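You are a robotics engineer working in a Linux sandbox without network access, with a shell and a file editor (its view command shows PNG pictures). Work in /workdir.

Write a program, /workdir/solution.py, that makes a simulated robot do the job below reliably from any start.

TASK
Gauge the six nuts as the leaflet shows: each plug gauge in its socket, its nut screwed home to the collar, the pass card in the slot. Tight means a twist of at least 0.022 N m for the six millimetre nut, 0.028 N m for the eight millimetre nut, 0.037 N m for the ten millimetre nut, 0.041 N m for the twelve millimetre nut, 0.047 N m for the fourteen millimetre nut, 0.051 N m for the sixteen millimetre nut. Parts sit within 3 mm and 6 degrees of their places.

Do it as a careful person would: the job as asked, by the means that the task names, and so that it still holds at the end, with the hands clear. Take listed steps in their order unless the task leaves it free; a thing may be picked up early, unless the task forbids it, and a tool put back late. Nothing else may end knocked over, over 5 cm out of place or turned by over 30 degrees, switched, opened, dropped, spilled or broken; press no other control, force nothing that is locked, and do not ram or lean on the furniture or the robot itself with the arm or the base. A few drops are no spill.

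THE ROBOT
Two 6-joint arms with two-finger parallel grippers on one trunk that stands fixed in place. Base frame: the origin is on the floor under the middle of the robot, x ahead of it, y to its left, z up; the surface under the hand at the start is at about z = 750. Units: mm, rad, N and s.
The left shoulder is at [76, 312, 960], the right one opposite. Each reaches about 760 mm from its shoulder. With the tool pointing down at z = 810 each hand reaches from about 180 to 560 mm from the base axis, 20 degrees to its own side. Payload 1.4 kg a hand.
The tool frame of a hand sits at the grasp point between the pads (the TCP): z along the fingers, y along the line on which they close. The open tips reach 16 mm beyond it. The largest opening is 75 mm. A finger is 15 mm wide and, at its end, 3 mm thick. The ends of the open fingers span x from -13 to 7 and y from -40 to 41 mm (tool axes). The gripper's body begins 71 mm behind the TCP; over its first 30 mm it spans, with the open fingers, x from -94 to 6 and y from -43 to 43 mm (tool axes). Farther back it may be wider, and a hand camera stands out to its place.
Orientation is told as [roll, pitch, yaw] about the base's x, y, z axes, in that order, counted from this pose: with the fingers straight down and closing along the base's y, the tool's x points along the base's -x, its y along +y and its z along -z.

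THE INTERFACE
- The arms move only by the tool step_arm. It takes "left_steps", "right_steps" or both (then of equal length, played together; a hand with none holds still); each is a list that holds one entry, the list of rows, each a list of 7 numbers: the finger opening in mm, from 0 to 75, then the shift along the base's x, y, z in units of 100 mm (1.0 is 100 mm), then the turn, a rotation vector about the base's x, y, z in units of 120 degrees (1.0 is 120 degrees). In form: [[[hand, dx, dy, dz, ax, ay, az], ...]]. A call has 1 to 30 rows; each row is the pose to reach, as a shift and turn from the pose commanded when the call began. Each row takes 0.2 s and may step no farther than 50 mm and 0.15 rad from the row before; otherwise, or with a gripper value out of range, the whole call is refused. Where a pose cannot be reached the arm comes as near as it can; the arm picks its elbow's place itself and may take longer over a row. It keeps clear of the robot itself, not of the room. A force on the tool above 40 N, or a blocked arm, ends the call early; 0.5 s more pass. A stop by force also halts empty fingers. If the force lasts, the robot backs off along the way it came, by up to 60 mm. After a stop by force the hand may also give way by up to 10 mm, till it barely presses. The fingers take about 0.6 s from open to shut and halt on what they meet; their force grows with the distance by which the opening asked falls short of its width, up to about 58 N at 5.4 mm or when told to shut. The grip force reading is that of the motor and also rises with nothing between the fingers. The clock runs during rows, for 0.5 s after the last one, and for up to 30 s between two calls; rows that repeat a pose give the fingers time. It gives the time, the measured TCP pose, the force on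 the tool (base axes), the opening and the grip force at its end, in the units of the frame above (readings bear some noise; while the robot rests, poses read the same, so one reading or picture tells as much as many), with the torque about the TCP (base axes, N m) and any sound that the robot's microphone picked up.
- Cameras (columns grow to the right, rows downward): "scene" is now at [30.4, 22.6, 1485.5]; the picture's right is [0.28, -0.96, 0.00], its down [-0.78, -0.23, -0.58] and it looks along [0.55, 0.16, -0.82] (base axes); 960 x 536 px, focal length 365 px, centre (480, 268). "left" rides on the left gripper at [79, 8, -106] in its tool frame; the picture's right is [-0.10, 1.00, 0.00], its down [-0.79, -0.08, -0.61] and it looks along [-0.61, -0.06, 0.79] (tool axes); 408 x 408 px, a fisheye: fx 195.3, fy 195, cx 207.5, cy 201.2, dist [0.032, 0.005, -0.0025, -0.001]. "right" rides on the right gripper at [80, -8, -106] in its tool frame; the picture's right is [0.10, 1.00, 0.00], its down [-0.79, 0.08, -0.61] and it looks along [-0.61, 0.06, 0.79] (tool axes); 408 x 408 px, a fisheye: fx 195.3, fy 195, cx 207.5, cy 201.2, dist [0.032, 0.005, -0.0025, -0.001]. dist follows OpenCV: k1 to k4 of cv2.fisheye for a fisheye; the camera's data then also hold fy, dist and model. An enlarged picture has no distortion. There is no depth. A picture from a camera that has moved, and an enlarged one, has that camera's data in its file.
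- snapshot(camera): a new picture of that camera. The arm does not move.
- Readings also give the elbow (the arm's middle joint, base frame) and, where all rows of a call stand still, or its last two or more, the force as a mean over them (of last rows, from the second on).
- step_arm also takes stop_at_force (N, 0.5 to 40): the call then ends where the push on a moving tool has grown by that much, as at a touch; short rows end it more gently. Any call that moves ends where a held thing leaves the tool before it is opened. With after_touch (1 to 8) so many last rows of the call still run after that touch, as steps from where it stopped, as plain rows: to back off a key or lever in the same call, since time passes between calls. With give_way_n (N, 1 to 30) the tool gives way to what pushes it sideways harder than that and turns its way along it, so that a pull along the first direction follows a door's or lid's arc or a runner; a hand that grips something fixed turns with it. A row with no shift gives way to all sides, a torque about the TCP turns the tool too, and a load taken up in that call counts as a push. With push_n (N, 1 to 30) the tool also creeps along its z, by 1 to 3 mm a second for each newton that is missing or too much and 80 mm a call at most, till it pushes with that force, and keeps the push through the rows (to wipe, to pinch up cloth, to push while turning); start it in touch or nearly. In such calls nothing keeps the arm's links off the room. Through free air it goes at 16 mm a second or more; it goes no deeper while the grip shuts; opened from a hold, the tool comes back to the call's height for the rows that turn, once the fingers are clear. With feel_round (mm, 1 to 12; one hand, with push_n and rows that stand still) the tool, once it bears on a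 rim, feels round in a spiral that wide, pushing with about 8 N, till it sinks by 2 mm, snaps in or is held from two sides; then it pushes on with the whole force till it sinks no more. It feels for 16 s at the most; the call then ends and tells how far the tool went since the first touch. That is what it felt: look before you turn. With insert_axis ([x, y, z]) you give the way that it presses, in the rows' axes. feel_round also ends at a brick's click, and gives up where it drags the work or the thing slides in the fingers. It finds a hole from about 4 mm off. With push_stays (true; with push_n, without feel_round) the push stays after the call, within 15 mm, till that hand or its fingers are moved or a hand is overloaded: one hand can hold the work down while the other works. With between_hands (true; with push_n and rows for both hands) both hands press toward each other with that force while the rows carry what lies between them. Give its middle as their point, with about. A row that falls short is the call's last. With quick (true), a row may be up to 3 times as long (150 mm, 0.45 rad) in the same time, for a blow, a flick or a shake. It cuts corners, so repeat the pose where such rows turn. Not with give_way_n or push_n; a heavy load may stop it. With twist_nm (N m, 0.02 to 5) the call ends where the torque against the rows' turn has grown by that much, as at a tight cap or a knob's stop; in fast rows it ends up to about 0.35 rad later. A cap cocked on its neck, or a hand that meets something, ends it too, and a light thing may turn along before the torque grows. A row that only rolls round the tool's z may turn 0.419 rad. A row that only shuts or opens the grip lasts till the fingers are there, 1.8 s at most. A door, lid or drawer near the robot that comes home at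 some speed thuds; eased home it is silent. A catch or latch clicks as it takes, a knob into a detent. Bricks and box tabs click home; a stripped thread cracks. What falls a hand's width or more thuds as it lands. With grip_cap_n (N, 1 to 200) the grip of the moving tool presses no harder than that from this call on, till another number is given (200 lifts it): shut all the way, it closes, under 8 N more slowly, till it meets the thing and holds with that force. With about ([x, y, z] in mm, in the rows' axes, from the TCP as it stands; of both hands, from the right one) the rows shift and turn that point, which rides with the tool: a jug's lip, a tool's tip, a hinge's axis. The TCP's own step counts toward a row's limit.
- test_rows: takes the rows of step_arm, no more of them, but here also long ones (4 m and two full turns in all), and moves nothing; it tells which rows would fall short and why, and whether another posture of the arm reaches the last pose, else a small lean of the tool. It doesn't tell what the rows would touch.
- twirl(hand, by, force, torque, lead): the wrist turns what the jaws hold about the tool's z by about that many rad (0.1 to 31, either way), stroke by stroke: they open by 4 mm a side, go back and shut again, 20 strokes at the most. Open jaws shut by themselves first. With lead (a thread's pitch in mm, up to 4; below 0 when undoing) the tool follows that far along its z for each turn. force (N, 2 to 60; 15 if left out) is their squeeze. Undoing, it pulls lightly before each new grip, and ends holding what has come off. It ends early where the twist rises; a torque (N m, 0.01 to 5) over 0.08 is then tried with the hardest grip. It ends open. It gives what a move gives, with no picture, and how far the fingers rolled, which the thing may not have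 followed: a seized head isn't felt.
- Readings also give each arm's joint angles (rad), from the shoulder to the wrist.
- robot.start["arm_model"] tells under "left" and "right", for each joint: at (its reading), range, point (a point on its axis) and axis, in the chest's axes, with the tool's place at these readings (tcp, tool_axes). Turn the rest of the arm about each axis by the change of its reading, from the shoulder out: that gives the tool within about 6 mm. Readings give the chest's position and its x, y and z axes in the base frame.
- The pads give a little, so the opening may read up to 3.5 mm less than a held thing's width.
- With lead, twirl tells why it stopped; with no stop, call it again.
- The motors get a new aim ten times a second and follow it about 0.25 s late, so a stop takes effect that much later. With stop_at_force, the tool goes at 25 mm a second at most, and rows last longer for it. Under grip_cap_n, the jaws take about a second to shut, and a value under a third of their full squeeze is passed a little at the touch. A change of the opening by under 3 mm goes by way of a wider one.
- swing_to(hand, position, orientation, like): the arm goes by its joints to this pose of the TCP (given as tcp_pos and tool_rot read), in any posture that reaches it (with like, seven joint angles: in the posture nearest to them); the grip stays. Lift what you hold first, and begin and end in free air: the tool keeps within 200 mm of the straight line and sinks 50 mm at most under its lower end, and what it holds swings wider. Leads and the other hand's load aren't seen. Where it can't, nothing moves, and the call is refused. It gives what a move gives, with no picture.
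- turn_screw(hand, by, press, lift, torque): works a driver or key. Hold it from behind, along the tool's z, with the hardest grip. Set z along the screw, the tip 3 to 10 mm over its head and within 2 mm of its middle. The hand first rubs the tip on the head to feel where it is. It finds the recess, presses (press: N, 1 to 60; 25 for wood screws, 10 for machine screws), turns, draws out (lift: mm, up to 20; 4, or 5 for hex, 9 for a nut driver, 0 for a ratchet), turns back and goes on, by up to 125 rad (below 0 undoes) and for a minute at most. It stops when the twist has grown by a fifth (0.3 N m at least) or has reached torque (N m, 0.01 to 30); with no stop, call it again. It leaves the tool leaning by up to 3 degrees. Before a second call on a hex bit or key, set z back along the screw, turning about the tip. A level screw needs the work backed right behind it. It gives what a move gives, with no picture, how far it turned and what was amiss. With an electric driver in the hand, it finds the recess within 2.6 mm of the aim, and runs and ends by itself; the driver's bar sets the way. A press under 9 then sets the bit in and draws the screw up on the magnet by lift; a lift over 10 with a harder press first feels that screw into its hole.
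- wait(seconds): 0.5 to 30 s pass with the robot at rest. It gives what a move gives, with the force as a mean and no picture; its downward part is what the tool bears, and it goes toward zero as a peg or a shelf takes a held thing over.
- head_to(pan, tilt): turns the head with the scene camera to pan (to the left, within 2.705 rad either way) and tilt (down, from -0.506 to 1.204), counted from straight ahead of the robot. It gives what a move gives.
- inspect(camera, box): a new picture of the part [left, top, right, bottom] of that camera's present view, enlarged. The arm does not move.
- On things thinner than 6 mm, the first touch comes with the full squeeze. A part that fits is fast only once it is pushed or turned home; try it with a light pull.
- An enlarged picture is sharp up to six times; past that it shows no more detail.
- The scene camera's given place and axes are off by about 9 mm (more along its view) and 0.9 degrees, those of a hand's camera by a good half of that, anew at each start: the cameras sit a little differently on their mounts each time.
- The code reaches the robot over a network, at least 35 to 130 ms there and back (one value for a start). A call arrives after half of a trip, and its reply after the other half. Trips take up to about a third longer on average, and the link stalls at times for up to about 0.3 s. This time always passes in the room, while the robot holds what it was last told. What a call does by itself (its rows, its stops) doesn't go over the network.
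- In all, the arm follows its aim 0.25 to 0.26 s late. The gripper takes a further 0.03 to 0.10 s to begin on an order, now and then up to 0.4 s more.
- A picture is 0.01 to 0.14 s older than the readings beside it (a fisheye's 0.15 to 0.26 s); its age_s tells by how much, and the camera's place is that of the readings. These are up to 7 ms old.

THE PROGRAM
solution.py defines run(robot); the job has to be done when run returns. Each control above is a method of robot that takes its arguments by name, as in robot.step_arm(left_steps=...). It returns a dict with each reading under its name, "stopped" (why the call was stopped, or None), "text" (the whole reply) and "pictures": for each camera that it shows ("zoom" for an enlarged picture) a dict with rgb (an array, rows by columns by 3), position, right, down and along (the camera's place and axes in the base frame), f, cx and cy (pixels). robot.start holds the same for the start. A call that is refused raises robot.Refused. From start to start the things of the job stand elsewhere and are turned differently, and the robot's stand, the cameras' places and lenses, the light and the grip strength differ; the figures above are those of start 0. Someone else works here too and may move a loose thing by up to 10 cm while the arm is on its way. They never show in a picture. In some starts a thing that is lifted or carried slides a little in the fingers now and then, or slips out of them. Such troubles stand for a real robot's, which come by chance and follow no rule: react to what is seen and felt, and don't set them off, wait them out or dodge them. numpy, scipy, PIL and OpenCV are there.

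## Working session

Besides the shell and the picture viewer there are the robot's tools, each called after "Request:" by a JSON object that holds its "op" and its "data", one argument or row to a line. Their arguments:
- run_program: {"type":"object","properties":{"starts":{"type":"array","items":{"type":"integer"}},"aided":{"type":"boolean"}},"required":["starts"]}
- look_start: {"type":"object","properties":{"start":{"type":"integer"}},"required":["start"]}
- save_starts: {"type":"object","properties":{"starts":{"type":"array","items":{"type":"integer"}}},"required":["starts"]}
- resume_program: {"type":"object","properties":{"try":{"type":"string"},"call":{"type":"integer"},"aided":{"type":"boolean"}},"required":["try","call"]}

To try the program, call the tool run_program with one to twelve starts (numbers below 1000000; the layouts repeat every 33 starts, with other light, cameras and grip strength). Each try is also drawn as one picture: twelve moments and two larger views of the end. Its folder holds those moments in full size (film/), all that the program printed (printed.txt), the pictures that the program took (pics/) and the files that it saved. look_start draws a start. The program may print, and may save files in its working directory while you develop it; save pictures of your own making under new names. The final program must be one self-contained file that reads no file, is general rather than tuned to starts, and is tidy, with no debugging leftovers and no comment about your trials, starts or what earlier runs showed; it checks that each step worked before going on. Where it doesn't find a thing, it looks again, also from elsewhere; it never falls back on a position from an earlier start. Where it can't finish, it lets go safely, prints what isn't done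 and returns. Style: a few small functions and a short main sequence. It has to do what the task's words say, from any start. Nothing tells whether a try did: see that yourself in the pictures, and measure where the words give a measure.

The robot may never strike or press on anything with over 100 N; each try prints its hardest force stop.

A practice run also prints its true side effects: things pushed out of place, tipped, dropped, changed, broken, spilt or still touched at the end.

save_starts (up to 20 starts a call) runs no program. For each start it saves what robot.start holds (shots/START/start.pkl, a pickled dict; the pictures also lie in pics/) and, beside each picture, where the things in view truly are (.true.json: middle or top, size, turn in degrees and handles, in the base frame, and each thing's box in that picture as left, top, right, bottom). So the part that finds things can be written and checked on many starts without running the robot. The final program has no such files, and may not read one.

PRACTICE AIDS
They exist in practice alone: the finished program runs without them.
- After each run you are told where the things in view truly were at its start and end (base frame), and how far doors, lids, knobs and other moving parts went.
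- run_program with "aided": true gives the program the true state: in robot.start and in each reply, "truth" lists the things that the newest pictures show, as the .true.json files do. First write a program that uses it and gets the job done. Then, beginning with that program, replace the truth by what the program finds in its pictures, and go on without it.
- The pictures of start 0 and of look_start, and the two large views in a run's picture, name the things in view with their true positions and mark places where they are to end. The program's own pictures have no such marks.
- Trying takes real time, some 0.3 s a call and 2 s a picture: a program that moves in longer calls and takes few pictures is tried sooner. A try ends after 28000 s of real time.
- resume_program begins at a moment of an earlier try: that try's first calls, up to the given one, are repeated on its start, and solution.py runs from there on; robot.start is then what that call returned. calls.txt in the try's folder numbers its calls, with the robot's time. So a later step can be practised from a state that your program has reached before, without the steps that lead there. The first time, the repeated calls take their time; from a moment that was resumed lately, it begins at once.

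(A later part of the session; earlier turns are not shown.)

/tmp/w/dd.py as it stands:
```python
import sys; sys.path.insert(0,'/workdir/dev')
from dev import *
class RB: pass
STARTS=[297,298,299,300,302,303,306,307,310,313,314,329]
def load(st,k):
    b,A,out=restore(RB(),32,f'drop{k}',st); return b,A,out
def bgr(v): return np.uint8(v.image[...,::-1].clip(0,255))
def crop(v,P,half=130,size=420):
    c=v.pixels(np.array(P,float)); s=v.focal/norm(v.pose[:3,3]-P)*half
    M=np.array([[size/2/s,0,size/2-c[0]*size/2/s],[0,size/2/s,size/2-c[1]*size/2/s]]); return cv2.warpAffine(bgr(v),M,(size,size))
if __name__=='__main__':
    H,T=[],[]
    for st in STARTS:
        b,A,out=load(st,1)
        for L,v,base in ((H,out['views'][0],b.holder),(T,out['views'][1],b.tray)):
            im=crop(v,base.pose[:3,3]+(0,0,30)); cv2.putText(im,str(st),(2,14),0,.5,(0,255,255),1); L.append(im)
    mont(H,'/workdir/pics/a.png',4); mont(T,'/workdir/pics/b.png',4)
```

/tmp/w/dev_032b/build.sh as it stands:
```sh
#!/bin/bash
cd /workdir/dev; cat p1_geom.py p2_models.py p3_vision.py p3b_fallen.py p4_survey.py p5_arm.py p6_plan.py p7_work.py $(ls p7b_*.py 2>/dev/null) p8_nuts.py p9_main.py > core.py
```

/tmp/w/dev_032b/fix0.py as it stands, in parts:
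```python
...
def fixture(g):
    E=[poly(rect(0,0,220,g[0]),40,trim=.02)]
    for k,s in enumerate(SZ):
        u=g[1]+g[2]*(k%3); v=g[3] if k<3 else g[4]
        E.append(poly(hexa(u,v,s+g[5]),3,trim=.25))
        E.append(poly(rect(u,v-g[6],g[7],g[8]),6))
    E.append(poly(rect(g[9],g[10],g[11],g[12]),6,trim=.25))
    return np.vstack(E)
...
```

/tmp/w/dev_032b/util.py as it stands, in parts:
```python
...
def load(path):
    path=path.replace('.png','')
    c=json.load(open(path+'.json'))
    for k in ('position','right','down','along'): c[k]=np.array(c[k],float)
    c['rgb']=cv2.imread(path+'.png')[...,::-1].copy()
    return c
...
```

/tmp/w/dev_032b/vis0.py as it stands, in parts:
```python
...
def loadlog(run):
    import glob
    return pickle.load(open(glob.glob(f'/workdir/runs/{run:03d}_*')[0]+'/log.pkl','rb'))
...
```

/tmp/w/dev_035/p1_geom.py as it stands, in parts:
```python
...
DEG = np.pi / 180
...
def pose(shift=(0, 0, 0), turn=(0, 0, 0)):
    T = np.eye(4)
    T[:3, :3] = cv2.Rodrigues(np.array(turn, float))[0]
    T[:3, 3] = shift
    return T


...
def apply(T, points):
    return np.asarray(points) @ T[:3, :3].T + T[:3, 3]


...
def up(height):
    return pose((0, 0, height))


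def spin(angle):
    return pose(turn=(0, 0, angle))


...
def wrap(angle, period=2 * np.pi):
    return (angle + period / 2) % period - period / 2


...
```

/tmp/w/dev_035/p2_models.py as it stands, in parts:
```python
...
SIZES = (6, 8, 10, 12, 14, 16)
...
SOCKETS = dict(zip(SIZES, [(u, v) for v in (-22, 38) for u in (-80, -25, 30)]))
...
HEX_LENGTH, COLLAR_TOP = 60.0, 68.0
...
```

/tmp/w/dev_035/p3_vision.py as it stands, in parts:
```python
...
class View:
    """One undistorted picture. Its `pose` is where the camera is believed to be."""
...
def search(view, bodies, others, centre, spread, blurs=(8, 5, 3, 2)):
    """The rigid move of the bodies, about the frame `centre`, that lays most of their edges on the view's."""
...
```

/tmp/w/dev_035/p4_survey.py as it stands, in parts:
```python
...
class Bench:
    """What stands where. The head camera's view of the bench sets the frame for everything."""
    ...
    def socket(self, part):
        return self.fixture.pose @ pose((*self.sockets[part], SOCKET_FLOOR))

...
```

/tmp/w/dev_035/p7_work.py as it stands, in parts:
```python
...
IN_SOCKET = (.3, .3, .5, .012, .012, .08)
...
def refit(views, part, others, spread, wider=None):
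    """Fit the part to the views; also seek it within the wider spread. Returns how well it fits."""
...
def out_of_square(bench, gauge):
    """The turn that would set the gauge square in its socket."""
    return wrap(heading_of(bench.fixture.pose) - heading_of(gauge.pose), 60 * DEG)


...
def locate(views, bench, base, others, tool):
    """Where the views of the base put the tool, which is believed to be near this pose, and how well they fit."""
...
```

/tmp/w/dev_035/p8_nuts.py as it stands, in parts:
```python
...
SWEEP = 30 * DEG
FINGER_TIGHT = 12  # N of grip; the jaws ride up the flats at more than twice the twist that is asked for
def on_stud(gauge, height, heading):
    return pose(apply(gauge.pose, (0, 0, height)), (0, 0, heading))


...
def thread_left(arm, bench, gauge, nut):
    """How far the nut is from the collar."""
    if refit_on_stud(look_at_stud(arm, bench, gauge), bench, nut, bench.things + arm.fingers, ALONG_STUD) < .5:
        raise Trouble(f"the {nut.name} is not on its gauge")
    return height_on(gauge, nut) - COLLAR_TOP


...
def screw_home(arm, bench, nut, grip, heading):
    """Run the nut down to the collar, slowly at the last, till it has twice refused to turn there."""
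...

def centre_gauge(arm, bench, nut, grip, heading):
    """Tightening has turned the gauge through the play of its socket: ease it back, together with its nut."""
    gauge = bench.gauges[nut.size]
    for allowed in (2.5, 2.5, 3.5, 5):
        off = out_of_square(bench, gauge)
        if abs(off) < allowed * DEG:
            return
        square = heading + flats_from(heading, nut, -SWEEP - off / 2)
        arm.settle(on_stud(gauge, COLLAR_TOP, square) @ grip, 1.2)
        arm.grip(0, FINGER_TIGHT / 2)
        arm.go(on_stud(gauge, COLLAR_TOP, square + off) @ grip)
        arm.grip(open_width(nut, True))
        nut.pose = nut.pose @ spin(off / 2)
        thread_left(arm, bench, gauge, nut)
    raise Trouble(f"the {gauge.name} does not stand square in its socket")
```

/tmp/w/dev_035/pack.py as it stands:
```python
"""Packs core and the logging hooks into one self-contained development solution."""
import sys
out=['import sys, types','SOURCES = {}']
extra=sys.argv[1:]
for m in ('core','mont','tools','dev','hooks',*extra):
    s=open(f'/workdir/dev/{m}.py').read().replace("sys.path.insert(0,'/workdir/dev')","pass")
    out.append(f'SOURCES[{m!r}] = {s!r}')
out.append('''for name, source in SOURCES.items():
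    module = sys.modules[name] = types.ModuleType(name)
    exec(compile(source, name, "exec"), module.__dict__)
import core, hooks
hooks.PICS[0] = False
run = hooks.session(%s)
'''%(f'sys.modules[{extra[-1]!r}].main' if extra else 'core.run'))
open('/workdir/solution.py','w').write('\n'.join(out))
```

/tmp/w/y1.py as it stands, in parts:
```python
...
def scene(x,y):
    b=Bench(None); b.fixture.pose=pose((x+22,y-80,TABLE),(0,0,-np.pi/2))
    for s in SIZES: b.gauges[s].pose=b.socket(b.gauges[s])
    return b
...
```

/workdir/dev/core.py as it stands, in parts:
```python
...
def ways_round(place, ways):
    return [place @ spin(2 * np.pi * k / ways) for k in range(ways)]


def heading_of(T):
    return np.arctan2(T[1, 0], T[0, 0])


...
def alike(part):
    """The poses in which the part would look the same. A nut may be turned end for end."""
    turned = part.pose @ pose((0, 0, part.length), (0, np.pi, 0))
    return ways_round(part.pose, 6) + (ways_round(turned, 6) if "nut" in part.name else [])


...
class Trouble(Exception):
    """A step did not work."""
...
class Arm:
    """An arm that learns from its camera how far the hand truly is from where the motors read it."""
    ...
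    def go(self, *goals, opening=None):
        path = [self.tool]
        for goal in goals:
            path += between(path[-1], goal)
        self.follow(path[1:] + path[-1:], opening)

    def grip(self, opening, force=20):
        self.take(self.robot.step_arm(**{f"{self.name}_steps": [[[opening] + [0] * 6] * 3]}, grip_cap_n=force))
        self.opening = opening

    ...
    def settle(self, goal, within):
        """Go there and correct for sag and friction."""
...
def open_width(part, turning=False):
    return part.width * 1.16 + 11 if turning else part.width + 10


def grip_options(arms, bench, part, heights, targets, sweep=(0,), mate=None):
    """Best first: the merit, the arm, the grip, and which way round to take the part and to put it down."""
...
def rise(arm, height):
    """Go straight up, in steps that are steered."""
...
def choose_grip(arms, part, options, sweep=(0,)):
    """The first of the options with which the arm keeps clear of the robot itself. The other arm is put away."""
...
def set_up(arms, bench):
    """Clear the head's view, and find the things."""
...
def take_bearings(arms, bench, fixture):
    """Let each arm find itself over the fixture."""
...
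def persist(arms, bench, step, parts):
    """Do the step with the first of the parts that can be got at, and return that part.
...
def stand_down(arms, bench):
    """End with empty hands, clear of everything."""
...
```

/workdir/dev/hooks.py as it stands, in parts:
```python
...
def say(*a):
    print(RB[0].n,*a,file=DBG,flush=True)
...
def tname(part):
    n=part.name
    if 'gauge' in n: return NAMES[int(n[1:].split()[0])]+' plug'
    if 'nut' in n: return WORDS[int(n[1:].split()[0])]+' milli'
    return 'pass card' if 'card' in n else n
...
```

```bash
cd /workdir/dev; cat p3_vision.py | sed -n 1,200p
```

```text
# ---------------------------------------------------------------- fitting shapes to pictures

class View:
    """One undistorted picture. Its `pose` is where the camera is believed to be."""

    def __init__(self, picture):
        self.pose = pose(picture["position"])
        axes = np.array([picture["right"], picture["down"], picture["along"]]).T
        self.pose[:3, :3] = Rotation.from_matrix(axes).as_matrix()
        self.focal, self.centre = picture["f"], np.array([picture["cx"], picture["cy"]]) - .5
        self.image = cv2.GaussianBlur(np.float32(picture["rgb"]), (0, 0), .7)
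        self.size = np.array(self.image.shape[1::-1])

    def project(self, points):
        return points[..., :2] / np.maximum(points[..., 2:], 1) * self.focal + self.centre

    def pixels(self, points):
        return self.project(apply(inv(self.pose), points))

    def point_at(self, pixel, height):
        eye, ray = self.pose[:3, 3], self.pose[:3, :3] @ (*((pixel - self.centre) / self.focal), 1)
        return eye + ray * (height - eye[2]) / ray[2]

    def colours(self, pixels):
        pixels = np.float32(pixels)
        return cv2.remap(self.image, pixels[..., 0], pixels[..., 1], cv2.INTER_LINEAR, borderMode=cv2.BORDER_REPLICATE)

    def inside(self, pixels, margin=3):
        return ((pixels > margin) & (pixels < self.size - 1 - margin)).all(-1)

    def nearest_edges(self, pixels, normals, reach):
        """How far along each normal the likeliest edge lies, and its contrast."""
        steps = np.arange(-reach - 2, reach + 2.1, .5)
        rays = pixels[:, None] + steps[:, None] * normals[:, None]
        profile = sum(self.colours(rays + k * normals[:, None, ::-1] * (-1, 1)) for k in (-1.2, 0, 1.2)) / 3
        slope, steps = norm(profile[:, 4:] - profile[:, :-4], axis=2) / 2, steps[3:-3]
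        before, here, after = slope[:, :-2], slope[:, 1:-1], slope[:, 2:]
        merit = (here >= before) * (here > after) * here / (here + 15) * np.exp(-.85 * (steps / reach) ** 2)
        best = np.arange(len(pixels)), merit.argmax(1)
        between = .25 * (before - after)[best] / np.minimum((before + after - 2 * here)[best], -1e-6)
        found = merit[best] > 0
        return np.where(found, steps[best[1]] + between, 0), found * here[best]

    def edge_maps(self, blur):
        """For eight directions, how near each pixel is to an edge that faces that way."""
        gx, gy = (cv2.Sobel(self.image, cv2.CV_32F, *order) / 8 for order in ((1, 0), (0, 1)))
        xx, xy, yy = (gx * gx).sum(2), (gx * gy).sum(2), (gy * gy).sum(2)
        disc = cv2.getStructuringElement(cv2.MORPH_ELLIPSE, (2 * int(blur) + 1,) * 2)
        maps = []
        for c, s in np.float32([(np.cos(a), np.sin(a)) for a in np.arange(8) * np.pi / 8]):
            power = xx * c * c + 2 * xy * c * s + yy * s * s
            strength = (power / (xx + yy + 1e-3)) ** 4 * power / (power + 25)
            maps.append(cv2.GaussianBlur(cv2.dilate(strength, disc), (0, 0), blur))
        return np.array(maps) - np.mean(maps, 0)


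def tinted(image, colour):
    """How much each pixel has that colour, however bright it is."""
    return np.exp(-((unit(image + 1) - unit(np.float32(colour))) ** 2).sum(2) / .03)


def hidden(points, eye, body, margin):
    """Which sight lines pass through the body, grown by the margin."""
    to_body = inv(body.pose)
    points, eye = apply(to_body, points), apply(to_body, eye)
    blocked = np.zeros(len(points), bool)
    for planes in body.planes:
        start = points @ planes[:, :3].T + planes[:, 3] - margin
        rate = (eye - points) @ planes[:, :3].T + 1e-9
        enter = np.where(rate < 0, -start / rate, 0).max(1).clip(0)
        blocked |= enter < np.where(rate > 0, -start / rate, 1).min(1).clip(None, 1)
    return blocked


def visible_edges(view, body, others, margin=0):
    """Pairs of neighbouring points on the body's edges in sight, in the body's frame."""
    eye = view.pose[:3, 3]
    local, along = body.outline(eye)
    points = apply(body.pose, local)
    keep = view.inside(view.pixels(points), 3 - margin) & (apply(inv(view.pose), points)[:, 2] > 30)
    keep[keep] = ~hidden(points[keep], eye, body, -body.skin)
    for other in others:
        if other is not body and other.pose is not None:
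            keep[keep] = ~hidden(points[keep], eye, other, -.3 if other.name in ("holder", "tray", "fixture") else 1)
    return local[keep], local[keep] + .1 * along[keep]


def match_edges(view, body, others, reach):
    """The body's edge points in sight, with the pixel, normal and weight of the edge found for each."""
    local, ahead = visible_edges(view, body, others)
    if not len(local):
        return local, np.zeros((0, 2)), np.zeros((0, 2)), np.zeros(0)
    pixels = view.pixels(apply(body.pose, local))
    normals = unit(view.pixels(apply(body.pose, ahead)) - pixels)[:, ::-1] * (1, -1)
    offset, contrast = view.nearest_edges(pixels, normals, reach)
    return local, pixels + offset[:, None] * normals, normals, (contrast > 2) * contrast / (contrast + 8)


def align(views, loose, others, camera=None, reaches=(10, 6, 4, 2.5, 2)):
    """Move the camera (within the spread `camera`) and the bodies in `loose` ({body: spread, or None
    to hold it}) till their edges lie on those in the views, which were all taken from one place."""
    spreads = {key: np.array(s, float) for key, s in [("camera", camera), *loose.items()] if s is not None}
    free = {key: np.flatnonzero(s) for key, s in spreads.items()}
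    origin = {"camera": views[0].pose, **{body: body.pose for body in loose}}
    spread = np.concatenate([spreads[key][free[key]] for key in free])
    turned = {view: inv(view.pose) @ views[0].pose for view in views}

    def poses(x):
        moved, used = dict(origin), 0
        for key, index in free.items():
            step = np.zeros(6)
            step[index], used = x[used:used + len(index)], used + len(index)
            pivot = getattr(key, "pivot", 0)
            moved[key] = origin[key] @ up(pivot) @ nudge(step) @ up(-pivot)
        return moved

    def misfit(x):
        moved = poses(x)
        to_camera = inv(moved["camera"])
        return np.concatenate([weight * ((view.project(apply(turned[view] @ to_camera @ moved[body], local)) - found)
                                         * normals).sum(1) for view, body, (local, found, normals, weight) in matches])

    x = np.zeros(len(spread))
    for reach in reaches:
        matches = [(view, body, match_edges(view, body, others, reach)) for view in views for body in loose]
        x = solve(misfit, x, spread, reach / 4)
        moved = poses(x)
        for view in views:
            view.pose = moved["camera"] @ inv(turned[view])
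        for body in loose:
            body.pose = moved[body]


def agreement(views, body, others):
    """The share of the body's edge points in sight that lie on an edge, and their number."""
    hits = []
    for view in views:
        local, found, _, weight = match_edges(view, body, others, 3)
        hits += list((norm(view.pixels(apply(body.pose, local)) - found, axis=1) < 1.2) & (weight > 0))
    return sum(hits) / max(len(hits), 1), len(hits)


def sureness(views, body, others):
    """The agreement, marked down where little of the body is in sight."""
    quality, count = agreement(views, body, others)
    return quality * min(count / 60, 1)


def facing(a, b):
    """Which of the edge maps holds the edges that run from these pixels to those."""
    return np.round(np.arctan2(a[..., 0] - b[..., 0], b[..., 1] - a[..., 1]) * 8 / np.pi).astype(int) % 8


def search(view, bodies, others, centre, spread, blurs=(8, 5, 3, 2)):
    """The rigid move of the bodies, about the frame `centre`, that lays most of their edges on the view's."""
    pairs = [[apply(inv(centre) @ body.pose, p) for p in visible_edges(view, body, others, 40)] for body in bodies]
    points, ahead = (np.vstack(p) for p in zip(*pairs))
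    chosen = RANDOM.permutation(len(points))[:200]
    to_camera, moves = inv(view.pose) @ centre, np.zeros((1, 6))
    for blur, scale, count in zip(blurs, (1, .3, .12, .05), (4000, 2000, 1500, 1000)):
        moves = moves[RANDOM.integers(len(moves), size=count)] + RANDOM.normal(size=(count, 6)) * spread * scale
        turns = (to_camera[:3, :3] @ Rotation.from_rotvec(moves[:, 3:]).as_matrix()).transpose(0, 2, 1)
        a, b = (view.project(p[chosen] @ turns + apply(to_camera, moves[:, None, :3])) for p in (points, ahead))
        column, row = np.clip(np.round(a), 0, view.size - 1).astype(int).transpose(2, 0, 1)
        score = (view.edge_maps(blur)[facing(a, b), row, column] * view.inside(a, 0)).sum(1)
        moves = moves[np.argsort(-score)[:30]]
    return centre @ nudge(moves[0]) @ inv(centre)
```

```bash
cd /tmp/w; cat > y4.py <<'E'
from y1 import *
import re,pickle
run=int(sys.argv[1]); part=int(sys.argv[2]); out=[]
for d in sorted(glob.glob(f'/workdir/runs/{run:03d}_*'))[part::2]:
    st=int(d.split('start')[1]); log=loadlog(run,st); L=open(d+'/dbg.txt').read().split('\n')
    fx=[t for t in log[0][2]['truth'] if 'fixture' in t['name'] or 'gauge block' in t['name']]
    if not fx: print([t['name'] for t in log[0][2]['truth']]); break
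    print(st,fx[0],flush=True); break
E
python3 y4.py 20 0; grep -n "THREAD_LEFT" -B4 /workdir/runs/020_*/dbg.txt | head -20 | cut -c1-200; ls /workdir/runs/020_* | head -30; for r in 020 021 022 023 024 025 026 028 029 030 031; do echo $r $(cat /workdir/runs/${r}_*/dbg.txt | grep -c "true \[") $(cat /workdir/runs/${r}_*/dbg.txt | grep -c "THREAD_LEFT"); done
```

```text
['white plug gauge', 'yellow plug gauge', 'red plug gauge', 'green plug gauge', 'blue plug gauge', 'purple plug gauge', 'green pass card', 'six millimetre nut', 'eight millimetre nut', 'ten millimetre nut', 'twelve millimetre nut', 'fourteen millimetre nut', 'sixteen millimetre nut', 'first off tray', 'wooden gauge holder', 'leaflet']
/workdir/runs/020_start136/dbg.txt-147-379   grip (29,) gap 28.6 [0.7 0.4 2.3 0.1 -0.2 -0.1]
/workdir/runs/020_start136/dbg.txt-148-382   sight r fixture [0.1 0.3 -0.1 -0.0 0.0 -0.0] q1.00
/workdir/runs/020_start136/dbg.txt-149-382     refit M12 gauge q0.86 [-0.0 0.1 0.1 0.3 0.1 -0.6] at [479.2 -6.0 796.4] true [476.0, -10.0, 796.0] yaw -150.0 tilt 0
/workdir/runs/020_start136/dbg.txt-150-382     refit M12 nut q0.89 [0.0 -0.0 0.4 -0.0 0.0 0.4] at [479.2 -6.0 853.4] true [476.0, -10.0, 853.0] yaw 1.0 tilt 0
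/workdir/runs/020_start136/dbg.txt:151:382   THREAD_LEFT 10.42
--
/workdir/runs/020_start136/dbg.txt-159-400   settle 1 [-0.1 -0.3 -0.4 -0.2 0.2 -0.2] trim [1.2 11.1 -4.6 0.0 -4.5 -2.2]
/workdir/runs/020_start136/dbg.txt-160-404   sight l fixture [0.4 -0.8 0.6 -0.0 -0.0 -0.1] q0.87
/workdir/runs/020_start136/dbg.txt-161-404     refit M12 gauge q0.88 [0.0 0.1 -0.0 -0.1 0.0 -0.0] at [479.4 -5.8 796.4] true [476.0, -10.0, 796.0] yaw -150.0 tilt 0
/workdir/runs/020_start136/dbg.txt-162-404     refit M12 nut q0.89 [0.0 -0.1 0.1 -0.0 0.0 0.4] at [479.4 -5.8 853.0] true [476.0, -10.0, 853.0] yaw 1.0 tilt 0
/workdir/runs/020_start136/dbg.txt:163:404   THREAD_LEFT 10.04
--
/workdir/runs/020_start136/dbg.txt-176-429   grip (33.04,) gap 33.4 [0.3 0.0 0.1 0.1 -0.0 0.0]
/workdir/runs/020_start136/dbg.txt-177-432   sight l fixture [0.1 0.1 -0.1 -0.0 0.0 0.0] q0.88
/workdir/runs/020_start136/dbg.txt-178-432     refit M12 gauge q0.84 [0.0 0.1 -0.0 -0.2 -0.0 -3.5] at [479.5 -5.6 796.3] true [476.0, -10.0, 796.0] yaw -155.0 tilt 0
/workdir/runs/020_start136/dbg.txt-179-432     refit M12 nut q0.89 [0.5 -0.4 0.2 -0.0 0.0 28.2] at [479.5 -6.0 849.7] true [476.0, -10.0, 850.0] yaw 29.0 tilt 0
/workdir/runs/020_start136/dbg.txt:180:432   THREAD_LEFT 6.74
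--
/workdir/runs/020_start136/dbg.txt-193-457   grip (33.04,) gap 32.7 [0.1 0.2 0.2 -0.1 -0.1 -0.1]
/workdir/runs/020_start136/dbg.txt-194-460   sight l fixture [-0.0 -0.0 -0.2 -0.0 0.0 0.0] q0.88
/workdir/runs/020_start136:
calls.txt
ck.txt
ck_M10ga.pkl
ck_M10nu.pkl
ck_M12ga.pkl
ck_M12nu.pkl
ck_M14ga.pkl
ck_M14nu.pkl
ck_M16ga.pkl
ck_M16nu.pkl
ck_M6gau.pkl
ck_M6nut.pkl
ck_M8gau.pkl
ck_M8nut.pkl
ck_passc.pkl
dbg.txt
film
film.png
log.pkl
pics
printed.txt
solution.py

/workdir/runs/020_start138:
calls.txt
ck.txt
ck_M10ga.pkl
ck_M10nu.pkl
ck_M12ga.pkl
020 2156 475
021 40 0
022 45 0
023 134 0
024 0 0
025 0 457
026 0 0
028 0 0
029 0 0
030 0 0
031 0 0cat: '/workdir/runs/028_*/dbg.txt': No such file or directory
cat: '/workdir/runs/028_*/dbg.txt': No such file or directory
cat: '/workdir/runs/029_*/dbg.txt': No such file or directory
cat: '/workdir/runs/029_*/dbg.txt': No such file or directory
cat: '/workdir/runs/030_*/dbg.txt': No such file or directory
cat: '/workdir/runs/030_*/dbg.txt': No such file or directory
cat: '/workdir/runs/031_*/dbg.txt': No such file or directory
cat: '/workdir/runs/031_*/dbg.txt': No such file or directory
```

```bash
cd /tmp/w; cat > y4.py <<'E'
from y1 import *
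import re,pickle
run=20; part=int(sys.argv[1]); out=[]
for d in sorted(glob.glob(f'/workdir/runs/{run:03d}_*'))[part::2]:
    st=int(d.split('start')[1]); log=loadlog(run,st); L=open(d+'/dbg.txt').read().split('\n')
    for i,l in enumerate(L):
        if 'THREAD_LEFT' not in l: continue
        n=int(l.split()[0]); left=float(l.split()[-1])
        R=[re.search(r'refit M(\d+) (\w+).*true (\[.*?\]) yaw (\S+)',x) for x in L[i-6:i] if x.startswith(f'{n} ')]
        R={m[2]:m for m in R if m}
        if len(R)<2: continue
        size=int(R['gauge'][1])
        if size>10 or left>1.5: continue
        c=eval(R['gauge'][3]); u,v=SOCKETS[size]
        b=scene(c[0]-v-22,c[1]+u+80); g=b.gauges[size]; nut=b.nuts[size]
        V=[View(log[k][2]['pictures']['zoom']) for k in (n-1,n)]; T=V[0].pose
        for w in V: w.on_hand=inv(T)@w.pose
        for k in range(3):
            seen,q=locate(V,b,b.fixture,b.things,T)
            if q>.7: break
            V[0].pose=T; T=inv(search(V[0],[b.fixture],b.things,T@up(120),np.repeat((12,.06),3),(10,6,3,2)))@T
        if q<.7: continue
        for w in V: w.pose=seen@w.on_hand
        out.append(dict(st=st,n=n,size=size,left=left,gy=float(R['gauge'][4]),ny=float(R['nut'][4]),fix=b.fixture.pose,V=V))
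        for w in V: w.image=np.float16(w.image)
    print(st,len(out),flush=True)
    pickle.dump(out,open(f'/tmp/w/pairs_{st}.pkl','wb')); out=[]
E
(timeout 500 python3 y4.py 0 & timeout 500 python3 y4.py 1; wait); ls -la pairs_*
```

```text
136 6
138 10
141 9
139 12
166 7
165 10
168 7
167 8
173 9
170 8
175 7
176 10
-rw-r--r-- 1 agent agent 11992871 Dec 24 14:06 pairs_136.pkl
-rw-r--r-- 1 agent agent 19987943 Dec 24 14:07 pairs_138.pkl
-rw-r--r-- 1 agent agent 23985479 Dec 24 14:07 pairs_139.pkl
-rw-r--r-- 1 agent agent 17989175 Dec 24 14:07 pairs_141.pkl
-rw-r--r-- 1 agent agent 19987943 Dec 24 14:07 pairs_165.pkl
-rw-r--r-- 1 agent agent 13991639 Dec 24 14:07 pairs_166.pkl
-rw-r--r-- 1 agent agent 15990407 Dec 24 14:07 pairs_167.pkl
-rw-r--r-- 1 agent agent 13991639 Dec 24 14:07 pairs_168.pkl
-rw-r--r-- 1 agent agent 15990407 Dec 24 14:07 pairs_170.pkl
-rw-r--r-- 1 agent agent 17989175 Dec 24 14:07 pairs_173.pkl
-rw-r--r-- 1 agent agent 13991639 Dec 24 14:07 pairs_175.pkl
-rw-r--r-- 1 agent agent 19987943 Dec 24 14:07 pairs_176.pkl
```

```bash
cd /tmp/w; cat > y5.py <<'E'
from y1 import *
import pickle
rows=[]
for f in sorted(glob.glob('/tmp/w/pairs_*.pkl')):
    for p in pickle.load(open(f,'rb')):
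        V=p['V']
        for w in V: w.image=np.float32(w.image)
        b=Bench(None); b.fixture.pose=p['fix']
        for s in SIZES: b.gauges[s].pose=b.socket(b.gauges[s])
        g=b.gauges[p['size']]; nut=b.nuts[p['size']]; S=b.socket(g)
        nut.pose=pose(apply(S,(0,0,COLLAR_TOP+p['left'])),(0,0,p['ny']*DEG))
        eye=V[0].pose[:3,3]-S[:3,3]; view=np.arctan2(eye[1],eye[0])
        true=wrap((p['gy']+90)*DEG,60*DEG)/DEG
        res=[]
        for a in (0,-5,5):
            g.pose=S@spin(a*DEG); r=refit(V,g,b.things,IN_SOCKET); res.append((-out_of_square(b,g)/DEG,r))
        rel=wrap(view-p['gy']*DEG,60*DEG)/DEG
        best=max(res,key=lambda x:x[1])
        rows.append((rel,p['size'],true,best[0]-true,res[0][0]-true,'%d %d'%(p['st'],p['n']),' '.join('%.1f(%.2f)'%(x-true,q) for x,q in res)))
for r in sorted(rows): print('rel %5.1f M%-2d true %3.0f err %5.1f from0 %5.1f  %s  %s'%r)
E
time python3 y5.py
```

```text
rel -28.9 M6  true  -3 err   0.4 from0   0.4  173 1060  0.4(0.91) 0.1(0.91) 0.6(0.91)
rel -28.3 M6  true  -6 err   0.1 from0   0.1  170 1065  0.1(0.92) -0.2(0.92) 0.5(0.92)
rel -27.6 M6  true  -7 err   0.8 from0   0.4  170 1057  0.4(0.94) 0.1(0.95) 0.8(0.96)
rel -27.5 M8  true  -6 err   0.2 from0   0.2  141 1259  0.2(0.90) -0.1(0.90) 9.9(0.76)
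rel -27.2 M6  true  -5 err   0.2 from0   0.2  139 1021  0.2(0.95) -0.0(0.95) 0.5(0.94)
rel -27.2 M6  true  -5 err   0.2 from0   0.5  165 1030  0.5(0.89) 0.2(0.90) 0.8(0.89)
rel -27.1 M8  true  -4 err   0.6 from0   0.9  165 1225  0.9(0.89) 0.6(0.90) 1.2(0.90)
rel -27.1 M8  true  -6 err   1.2 from0   1.2  141 1253  1.2(0.92) 0.9(0.92) 1.3(0.91)
rel -27.1 M6  true  -5 err   0.7 from0   0.7  173 1052  0.7(0.94) 0.4(0.94) 1.0(0.93)
rel -26.7 M8  true  -5 err   0.9 from0   0.7  165 1219  0.7(0.92) 0.4(0.91) 0.9(0.93)
rel -26.3 M6  true  -6 err   1.1 from0   1.1  141 1073  1.1(0.96) 0.8(0.96) 1.4(0.95)
rel -26.1 M6  true  -6 err   1.2 from0   0.9  139 1031  0.9(0.93) 0.7(0.94) 1.2(0.95)
rel -25.7 M6  true  -7 err   1.0 from0   1.0  141 1065  1.0(0.97) 0.8(0.97) 1.3(0.97)
rel -24.7 M6  true  -7 err   1.2 from0   0.9  165 1024  0.9(0.92) 0.6(0.91) 1.2(0.93)
rel -24.6 M10 true  -4 err  -0.1 from0  -0.1  176 1378  -0.1(0.96) -0.3(0.96) 13.1(0.78)
rel -24.6 M8  true  -7 err   1.5 from0   1.5  165 1211  1.5(0.91) 1.2(0.89) 1.8(0.91)
rel -24.3 M10 true  -4 err  -0.3 from0  -0.1  176 1384  -0.1(0.95) -0.3(0.96) 0.1(0.95)
rel -24.1 M6  true  -7 err   1.0 from0   0.8  139 1071  0.8(0.96) 0.6(0.95) 1.0(0.97)
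rel -24.1 M8  true  -5 err  -0.1 from0  -0.1  176 1202  -0.1(0.93) -0.3(0.93) 0.1(0.93)
rel -23.7 M6  true  -8 err   1.4 from0   1.4  165 1018  1.4(0.95) 1.2(0.94) 1.7(0.95)
rel -23.7 M10 true  -5 err   0.4 from0   0.4  176 1390  0.4(0.96) 0.2(0.96) 1.7(0.96)
rel -23.4 M6  true  -6 err   0.7 from0   0.7  175 1006  0.7(0.91) 0.4(0.91) 1.0(0.91)
rel -23.2 M8  true  -6 err   0.3 from0  -0.0  176 1194  -0.0(0.94) -0.2(0.92) 0.3(0.95)
rel -22.0 M8  true  -6 err   0.3 from0   0.5  173 1235  0.5(0.92) 0.3(0.93) 0.8(0.92)
rel -21.9 M6  true  -7 err   0.7 from0   1.0  176 1019  1.0(0.90) 0.7(0.91) 1.2(0.90)
rel -21.5 M10 true  -4 err   0.4 from0   0.6  170 1431  0.6(0.96) 0.4(0.97) 0.8(0.96)
rel -20.9 M6  true  -6 err   0.2 from0   0.2  138 1042  0.2(0.91) -0.2(0.91) 0.7(0.91)
rel -20.2 M8  true  -5 err  -0.2 from0  -0.2  170 1253  -0.2(0.98) -0.4(0.98) 0.1(0.97)
rel -20.1 M6  true  -8 err   0.4 from0   0.7  176 1025  0.7(0.90) 0.4(0.91) 1.0(0.90)
rel -20.0 M6  true  -7 err   0.7 from0   1.1  138 1036  1.1(0.90) 0.7(0.93) 1.4(0.90)
rel -19.3 M8  true  -6 err   0.6 from0   0.6  170 1245  0.6(0.94) 0.3(0.93) 0.8(0.94)
rel -19.3 M8  true  -7 err   0.2 from0   0.2  138 1240  0.2(0.94) -0.0(0.94) 0.5(0.94)
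rel -19.2 M8  true  -5 err   0.3 from0  -0.1  166 1247  -0.1(0.91) -0.3(0.91) 0.3(0.92)
rel -17.8 M10 true  -5 err   0.5 from0   0.5  141 1444  0.5(0.90) 0.3(0.90) 0.7(0.90)
rel -17.6 M10 true  -5 err   0.8 from0   0.8  141 1450  0.8(0.91) 0.6(0.90) 1.0(0.90)
rel -16.0 M6  true  -3 err   2.0 from0   2.0  167 1035  2.0(0.88) 1.6(0.88) 2.3(0.88)
rel -11.4 M6  true  -7 err   0.9 from0   0.9  170 1086  0.9(0.92) 0.6(0.90) 1.3(0.92)
rel -11.4 M6  true  -5 err   0.1 from0   0.4  173 1075  0.4(0.87) 0.1(0.88) 0.6(0.87)
rel  -9.7 M8  true  -7 err   0.5 from0   0.5  139 1274  0.5(0.92) 0.4(0.92) 0.8(0.92)
rel  -8.1 M6  true  -8 err   2.1 from0   1.8  168 1055  1.8(0.87) 1.5(0.87) 2.1(0.88)
rel  -7.1 M10 true  -5 err  -2.0 from0  -2.0  167 1402  -2.0(0.85) -2.4(0.82) -1.5(0.85)
rel  -6.4 M10 true  -5 err  -1.7 from0  -1.7  173 1442  -1.7(0.86) -1.9(0.84) -1.3(0.85)
rel  -5.9 M10 true  -6 err  -0.7 from0  -0.7  175 1371  -0.7(0.93) -0.9(0.93) -0.5(0.92)
rel  -5.9 M8  true  -7 err  -0.8 from0  -0.8  175 1201  -0.8(0.96) -1.1(0.95) -0.2(0.94)
rel  -5.7 M10 true  -6 err  -0.7 from0  -0.7  138 1418  -0.7(0.93) -1.0(0.93) -0.4(0.93)
rel  -4.5 M10 true  -5 err  -0.2 from0  -0.4  168 1408  -0.4(0.88) -0.6(0.86) -0.2(0.89)
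rel  -4.0 M10 true  -5 err  -0.6 from0  -0.3  166 1435  -0.3(0.85) -0.6(0.86) -0.1(0.85)
rel  -0.0 M8  true  -5 err   2.3 from0   2.3  167 1233  2.3(0.87) 0.6(0.84) 2.6(0.87)
rel   1.6 M8  true  -5 err   0.2 from0   1.4  136 1209  1.4(0.85) 0.2(0.87) 4.0(0.85)
rel   2.3 M8  true  -6 err   0.1 from0   0.1  141 1285  0.1(0.90) -0.0(0.90) 3.6(0.87)
rel   3.4 M10 true  -5 err   0.3 from0   0.3  165 1429  0.3(0.86) 0.1(0.86) 10.9(0.59)
rel   3.6 M10 true  -6 err   0.5 from0   0.5  136 1390  0.5(0.88) 0.3(0.86) 11.2(0.59)
rel   3.6 M8  true  -6 err   1.4 from0   1.4  168 1238  1.4(0.90) 1.2(0.89) 5.4(0.70)
rel   4.7 M6  true  -6 err   3.3 from0   2.0  165 1056  2.0(0.84) 1.2(0.81) 3.3(0.88)
rel   5.3 M6  true  -7 err   0.7 from0   1.1  139 1079  1.1(0.88) 0.7(0.90) 6.4(0.83)
rel   5.5 M6  true  -7 err   1.5 from0   1.5  141 1093  1.5(0.90) 0.9(0.88) 2.3(0.88)
rel   5.9 M8  true  -4 err   1.2 from0   1.5  176 1216  1.5(0.91) 1.2(0.92) 1.6(0.91)
rel   6.4 M10 true  -5 err   1.9 from0   1.9  176 1404  1.9(0.91) 1.7(0.91) 2.2(0.91)
rel   6.5 M6  true  -7 err   0.7 from0   0.7  166 1080  0.7(0.90) 1.8(0.90) 6.2(0.80)
rel   7.6 M8  true  -5 err   0.9 from0   1.5  173 1261  1.5(0.81) 0.9(0.85) 1.6(0.83)
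rel   7.9 M6  true  -6 err   0.3 from0   0.8  176 1039  0.8(0.85) 0.3(0.86) 1.1(0.85)
rel   8.0 M6  true  -7 err   1.2 from0   1.2  175 1026  1.2(0.88) 0.7(0.88) 1.4(0.88)
rel   9.3 M10 true  -5 err   0.7 from0   0.7  170 1451  0.7(0.87) 0.4(0.87) 1.1(0.87)
rel   9.9 M8  true  -5 err   0.6 from0   0.6  170 1267  0.6(0.88) 0.4(0.88) 0.8(0.86)
rel  11.0 M6  true  -7 err   0.5 from0   0.5  138 1056  0.5(0.91) -0.0(0.91) 0.9(0.90)
rel  13.1 M10 true  -6 err   1.0 from0   0.6  141 1464  0.6(0.86) 0.4(0.86) 1.0(0.87)
rel  13.1 M8  true  -7 err   1.1 from0   0.7  166 1261  0.7(0.86) 0.5(0.85) 1.1(0.87)
rel  15.6 M8  true  -5 err   2.1 from0   1.5  167 1208  1.5(0.83) 0.9(0.82) 2.1(0.84)
rel  16.4 M8  true  -6 err   0.8 from0   0.8  167 1200  0.8(0.86) 0.3(0.85) 1.5(0.85)
rel  16.7 M6  true  -5 err   1.2 from0   1.2  136 1029  1.2(0.83) 0.7(0.82) 2.0(0.83)
rel  16.7 M10 true  -5 err   0.4 from0   0.4  136 1377  0.4(0.84) 0.2(0.83) 3.6(0.64)
rel  16.9 M8  true  -5 err   1.0 from0   0.6  136 1190  0.6(0.81) 0.2(0.81) 1.0(0.82)
rel  17.1 M8  true  -4 err   0.7 from0   0.4  139 1244  0.4(0.85) 0.1(0.85) 0.7(0.86)
rel  17.2 M10 true  -5 err   0.3 from0   0.3  139 1453  0.3(0.95) 0.0(0.95) 3.7(0.77)
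rel  17.7 M6  true  -8 err   1.9 from0   1.9  167 1015  1.9(0.85) 1.3(0.83) 3.0(0.82)
rel  17.9 M10 true  -6 err   0.3 from0   0.5  139 1439  0.5(0.88) 0.3(0.89) 6.2(0.70)
rel  18.0 M6  true  -8 err   1.4 from0   1.9  167 1007  1.9(0.84) 1.4(0.86) 2.3(0.83)
rel  18.0 M10 true  -6 err   0.5 from0   0.5  139 1447  0.5(0.91) 0.2(0.91) 6.6(0.74)
rel  18.1 M8  true  -5 err   1.0 from0   0.5  168 1213  0.5(0.84) 0.2(0.84) 1.0(0.85)
rel  18.4 M8  true  -5 err   0.7 from0   0.7  139 1254  0.7(0.88) 0.3(0.88) 1.0(0.87)
rel  18.4 M10 true  -6 err   1.3 from0   0.7  139 1469  0.7(0.96) 0.4(0.95) 1.3(0.97)
rel  18.7 M10 true  -5 err   0.3 from0   0.3  165 1410  0.3(0.91) 0.0(0.91) 0.6(0.90)
rel  18.8 M6  true  -7 err   0.5 from0   1.0  136 1013  1.0(0.84) 0.5(0.85) 1.4(0.84)
rel  19.1 M8  true  -6 err   0.7 from0   0.3  168 1219  0.3(0.86) -0.1(0.85) 0.7(0.88)
rel  19.8 M8  true  -6 err   0.3 from0   0.7  139 1238  0.7(0.86) 0.3(0.87) 1.0(0.87)
rel  20.2 M6  true  -6 err   0.7 from0   0.7  166 1061  0.7(0.87) 0.3(0.86) 1.2(0.86)
rel  20.2 M10 true  -3 err  -0.2 from0   0.1  167 1388  0.1(0.86) -0.2(0.88) 0.4(0.86)
rel  20.4 M8  true  -7 err   0.2 from0   0.3  165 1244  0.3(0.95) 0.2(0.96) 0.5(0.95)
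rel  20.6 M6  true  -7 err   1.3 from0   1.3  168 1035  1.3(0.85) 0.8(0.84) 1.7(0.83)
rel  21.0 M6  true  -7 err   0.7 from0   0.7  166 1055  0.7(0.90) 0.2(0.89) 1.0(0.89)
rel  21.9 M10 true  -4 err   0.1 from0   0.2  173 1428  0.2(0.94) 0.1(0.95) 0.4(0.94)
rel  22.5 M10 true  -5 err   0.1 from0   0.1  175 1357  0.1(0.97) -0.0(0.97) 0.2(0.97)
rel  22.9 M10 true  -5 err  -0.4 from0  -0.2  138 1398  -0.2(0.90) -0.4(0.91) -0.1(0.90)
rel  23.3 M10 true  -5 err   0.2 from0   0.2  138 1404  0.2(0.90) 0.0(0.90) 0.6(0.89)
rel  23.3 M8  true  -6 err   0.0 from0   0.0  175 1179  0.0(0.95) -0.1(0.95) 0.3(0.94)
rel  23.4 M8  true  -6 err  -0.0 from0  -0.0  175 1187  -0.0(0.95) -0.2(0.95) 0.1(0.94)
rel  23.5 M8  true  -5 err   0.6 from0   0.6  138 1225  0.6(0.91) 0.3(0.89) 0.8(0.91)
rel  23.9 M10 true  -6 err   0.4 from0   0.5  173 1422  0.5(0.96) 0.4(0.97) 6.0(0.68)
rel  24.1 M10 true  -6 err   0.6 from0   0.6  173 1414  0.6(0.97) 0.4(0.95) 6.6(0.62)
rel  24.6 M8  true  -6 err   0.2 from0   0.2  138 1217  0.2(0.93) 0.0(0.93) 0.5(0.93)
rel  25.2 M10 true  -4 err   0.2 from0   0.5  166 1415  0.5(0.92) 0.2(0.93) 5.8(0.64)
rel  25.6 M8  true  -7 err   0.6 from0   0.6  138 1231  0.6(0.96) 0.4(0.95) 0.8(0.96)
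rel  26.3 M10 true  -6 err   0.6 from0   0.6  168 1394  0.6(0.95) 0.5(0.95) 8.7(0.69)
real	0m5.980s
user	0m6.063s
sys	0m0.120s
```

```bash
cd /workdir/dev; grep -n "def socket" -A8 core.py; grep -n "def wrap" -A3 core.py; grep -n "def choose_grip" -A22 core.py; grep -n "def grip_options" -A32 core.py; cat build.sh
python3 - <<'E'
s=open('p8_nuts.py').read()
i=s.index('def centre_gauge')
s=s[:i]+'''def centre_gauge(arm, bench, nut, grip, heading):
    """Tightening has turned the gauge through the play of its socket: ease it back, together with its nut.
    Its turn is judged with the camera facing a flat, since over a corner left and right look alike."""
    gauge, flats = bench.gauges[nut.size], heading_of(nut.pose)

    def hand(turn):
        return on_stud(gauge, COLLAR_TOP, heading + turn) @ grip

    eye = (inv(bench.socket(gauge)) @ hand(0) @ arm.mount @ arm.camera)[:3, 3]
    for allowed in (2, 2.5, 2.5, 3.5, 5):
        arm.go(hand(wrap(SWEEP - np.arctan2(eye[1], eye[0]), 2 * SWEEP)))
        thread_left(arm, bench, gauge, nut)
        off = out_of_square(bench, gauge)
        if abs(off) < allowed * DEG:
            return
        square = wrap(flats + off / 2 - heading, 2 * SWEEP) - off / 2
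        arm.settle(hand(square), 1.2)
        arm.grip(0, FINGER_TIGHT / 2)
        arm.go(hand(square + off))
        arm.grip(open_width(nut, True))
        flats, nut.pose = flats + off, nut.pose @ spin(off / 2)
    raise Trouble(f"the {gauge.name} does not stand square in its socket")

'''
open('p8_nuts.py','w').write(s)
E
./build.sh; diff core.py /tmp/w/solution_035.py; cat h_rec.py | head -20; grep -n "^NAMES\|^WORDS" tools.py
```

```text
671:    def socket(self, part):
672-        return self.fixture.pose @ pose((*self.sockets[part], SOCKET_FLOOR))
673-
674-    def view(self, reply, name):
675-        view = View(reply["pictures"][name])
676-        view.pose = view.pose @ self.correction
677-        return view
678-
679-    def look(self, pan, tilt):
65:def wrap(angle, period=2 * np.pi):
66-    return (angle + period / 2) % period - period / 2
67-
68-
1290:def choose_grip(arms, part, options, sweep=(0,)):
1291-    """The first of the options with which the arm keeps clear of the robot itself. The other arm is put away."""
1292-    for _, arm, grip, source, target in options:
1293-        park(*(other for other in arms if other is not arm or part.toppled()))
1294-        tools = [pose((-8, 0, -4)) @ place @ grip for place in [source] + [target @ spin(angle) for angle in sweep]]
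1295-        if arm.can_follow([gateway(arm), *(at for tool in tools for at in (aloft(arm, tool), tool))]):
1296-            part.pose = source
1297-            return arm, grip, target
1298-    raise Blocked(f"there is no room to move the {part.name}")
1299-
1300-
1301-def look_at(arm, bench, part, from_aloft=False):
1302-    """See just where the part stands. Close to a fallen one, the camera may be too low to make out a base."""
1303-    base = bench.base_near(part.pose) if from_aloft or part not in bench.fallen else None
1304-    views, others = sight(arm, bench, base, apply(part.pose, (0, 0, .6 * part.length))), bench.things + arm.fingers
1305-    if part in bench.fitted:
1306-        quality = refit_on_stud(views, bench, part, others)
1307-    elif part in bench.in_holder:
1308-        quality = refit(views, part, others, IN_HOLE)
1309-    elif part in bench.on_tray:
1310-        quality = refit(views, part, others, ON_TABLE, TURNED if from_aloft else None)
1311-    elif from_aloft:
1312-        quality = refit_fallen(views, bench.fallen[part], part, others, bench.bases)
1129:def grip_options(arms, bench, part, heights, targets, sweep=(0,), mate=None):
1130-    """Best first: the merit, the arm, the grip, and which way round to take the part and to put it down."""
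1131-    things = bench.obstacles(part, mate)
1132-    sources, options = ways_round(part.pose, part.ways), []
1133-    # the card keeps its face to the front
1134-    pairings = [([a], [b]) for a, b in zip(sources, targets)] if part is bench.card else [(sources, targets)]
1135-    leans = np.arange(-20 if part is bench.card else 20, 70, 4) * DEG
1136-    for arm, lean, height, (starts, ends) in product(arms, leans, heights, pairings):
1137-        grip = grip_on(height, lean, 11 * np.sin(lean) * (part is bench.card))
1138-        taking, source = ease(arm, part, grip, starts, things)
1139-        if taking > -5:
1140-            putting, target = ease(arm, part, grip, ends, things, sweep)
1141-            merit = min(taking, putting) + .1 * (taking + putting) - 3 * abs(lean - .4) - .1 * abs(height - heights[0])
1142-            options.append((merit, arm, grip, source, target))
1143-    return sorted((option for option in options if option[0] > -3), key=lambda option: -option[0])
1144-
1145-
1146-# ---------------------------------------------------------------- seeing from the hand
1147-
1148-IN_HAND = (.5, .7, 1, .004, .012, .002)
1149-SLID = (2, .7, 8, .004, .02, .002)
1150-IN_SOCKET = (.3, .3, .5, .012, .012, .08)
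1151-ON_STUD = (.15, .15, 1, 0, 0, .1)
1152-ALONG_STUD = (.2, .2, 1.2, 0, 0, .3)
1153-TURNED = (1.5, 1.5, 0, 0, 0, .3)
1154-SHIFTED = (1.5, 1.5, 1.5, .005, .005, .005)
1155-EDGE_ON = (0, 3, 3, .015, .01, .015)
1156-
1157-
1158-def refit(views, part, others, spread, wider=None):
1159-    """Fit the part to the views; also seek it within the wider spread. Returns how well it fits."""
1160-    before = part.pose
1161-    align(views, {part: spread}, others, reaches=(5, 3, 2))
#!/bin/bash
cd /workdir/dev; cat p1_geom.py p2_models.py p3_vision.py p3b_fallen.py p4_survey.py p5_arm.py p6_plan.py p7_work.py $(ls p7b_*.py 2>/dev/null) p8_nuts.py p9_main.py > core.py
1631,1641c1631,1633
<     """Tightening has turned the gauge through the play of its socket: ease it back, together with its nut.
<     Its turn is judged with the camera facing a flat, since over a corner left and right look alike."""
<     gauge, flats = bench.gauges[nut.size], heading_of(nut.pose)
< 
<     def hand(turn):
<         return on_stud(gauge, COLLAR_TOP, heading + turn) @ grip
< 
<     eye = (inv(bench.socket(gauge)) @ hand(0) @ arm.mount @ arm.camera)[:3, 3]
<     for allowed in (2, 2.5, 2.5, 3.5, 5):
<         arm.go(hand(wrap(SWEEP - np.arctan2(eye[1], eye[0]), 2 * SWEEP)))
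<         thread_left(arm, bench, gauge, nut)
---
>     """Tightening has turned the gauge through the play of its socket: ease it back, together with its nut."""
>     gauge = bench.gauges[nut.size]
>     for allowed in (2.5, 2.5, 3.5, 5):
1645,1646c1637,1638
<         square = wrap(flats + off / 2 - heading, 2 * SWEEP) - off / 2
<         arm.settle(hand(square), 1.2)
---
>         square = heading + flats_from(heading, nut, -SWEEP - off / 2)
>         arm.settle(on_stud(gauge, COLLAR_TOP, square) @ grip, 1.2)
1648c1640
<         arm.go(hand(square + off))
---
>         arm.go(on_stud(gauge, COLLAR_TOP, square + off) @ grip)
1650c1642,1643
<         flats, nut.pose = flats + off, nut.pose @ spin(off / 2)
---
>         nut.pose = nut.pose @ spin(off / 2)
>         thread_left(arm, bench, gauge, nut)
1651a1645
> 
"""Practice harness: lets a gauge and its nut fall, and has the program recover them."""
import hooks
from hooks import *
def let_fall(arms,bench,part,R):
    if part in bench.holes: arm,_=fetch(arms,bench,part,GAUGE_GRIPS,[part.pose]+ways_round(bench.socket(part),6))
    else:
        h=max(.6*part.length,15); arm,_=fetch(arms,bench,part,(h,h+3,h+6),ways_round(part.pose,6))
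    high=up(-R.uniform(0,40))@aloft(arm,arm.tool)
    for _ in range(30):
        a=R.uniform(0,7); size=R.uniform(.1,.3) if part in bench.holes else R.uniform(.3,.6)
        top=pose(high[:3,3]+np.r_[R.normal(size=2)*5,0],size*np.r_[np.cos(a),np.sin(a),0])@pose(-high[:3,3])@high
        if reach_margin(arm,top)>.08: break
    arm.go(top); arm.grip(open_width(part)); arm.rest()
    part.lose(); arm.held=None
    park(arm)
def start_only(arms,bench,nut):
    gauge,sweep=bench.gauges[nut.size],(-SWEEP,0,SWEEP)
    height,targets=max(.6*nut.length,15),ways_round(gauge.pose@up(COLLAR_TOP),24)
    if nut not in bench.fitted:
        arm,target=fetch(arms,bench,nut,(height,height+3,height+6),targets,sweep,gauge)
26:NAMES=dict(zip(SIZES,('white','yellow','red','green','blue','purple')))
27:WORDS=dict(zip(SIZES,('six','eight','ten','twelve','fourteen','sixteen')))
```

```bash
cd /workdir/dev; sed -i -e :a -e '/^\n*$/{$d;N;ba' -e '}' p8_nuts.py; echo >> p8_nuts.py; echo >> p8_nuts.py; ./build.sh; diff core.py /tmp/w/solution_035.py | tail -8
cat > h_cen.py <<'E'
"""Practice harness (aided): two nuts are tightened and their gauges centred again and again, with the truth logged."""
import hooks
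from hooks import *
def yaw(part):
    for t in RB[0].truth:
        if t['name'].startswith(tname(part)): return t['yaw']
    return np.nan
def w(a): return (a+30)%60-30
def main(rb):
    if not rb.start.get('truth'): return core.run(rb)
    R=np.random.default_rng(int(abs(rb.start['left_tcp_pos'][0]*100)))
    bench,arms=Bench(rb),[Arm(rb,'left'),Arm(rb,'right')]
    centre,left=core.centre_gauge,core.thread_left
    def centre2(arm,bench,nut,grip,heading):
        gauge=bench.gauges[nut.size]; seen=[]
        def note():
            eye=(inv(bench.socket(gauge))@arm.tool@arm.mount@arm.camera)[:3,3]
            seen.append('true %.0f est %.1f view %.0f nut-gauge %.0f nuterr %.1f'%(w(yaw(gauge)+90),-out_of_square(bench,gauge)/DEG,np.arctan2(eye[1],eye[0])/DEG%60,w(yaw(nut)-yaw(gauge)),w(heading_of(nut.pose)/DEG-yaw(nut))))
        def left2(*a):
            r=left(*a); note(); return r
        note(); core.thread_left=left2
        try: centre(arm,bench,nut,grip,heading)
        finally:
            core.thread_left=left; say('CENTRE',nut.name,arm.name[0],' | '.join(seen))
    core.centre_gauge=centre2
    def again(arms,bench,nut):
        gauge,sweep=bench.gauges[nut.size],(-SWEEP,0,SWEEP)
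        height,targets=max(.6*nut.length,15),ways_round(gauge.pose@up(COLLAR_TOP),24)
        targets=[targets[k] for k in R.permutation(24)[:12]]
        arm,grip,target=core.choose_grip(arms,nut,grip_options(arms,bench,nut,(height,),targets,sweep,gauge),sweep)
        core.screw_home(arm,bench,nut,grip,heading_of(target)); centre2(arm,bench,nut,grip,heading_of(target)); rise(arm,25)
    set_up(arms,bench); take_bearings(arms,bench,bench.fixture)
    for s in (10,6): core.persist(arms,bench,seat_gauge,[bench.gauges[s]])
    for s in (6,10): core.persist(arms,bench,screw_on,[bench.nuts[s]])
    for s in (6,10,6,10,6): core.persist(arms,bench,again,[bench.nuts[s]])
    stand_down(arms,bench)
E
cp core.py /tmp/w/core_036.py; python3 pack.py h_cen; cd /tmp/w; python3 -c "
import runpy; d=runpy.run_path('/workdir/solution.py'); print(d['run'])"
```

```text
<         arm.go(hand(square + off))
---
>         arm.go(on_stud(gauge, COLLAR_TOP, square + off) @ grip)
1650c1642,1643
<         flats, nut.pose = flats + off, nut.pose @ spin(off / 2)
---
>         nut.pose = nut.pose @ spin(off / 2)
>         thread_left(arm, bench, gauge, nut)
<function session.<locals>.run at 0x7f87337432e0>
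```

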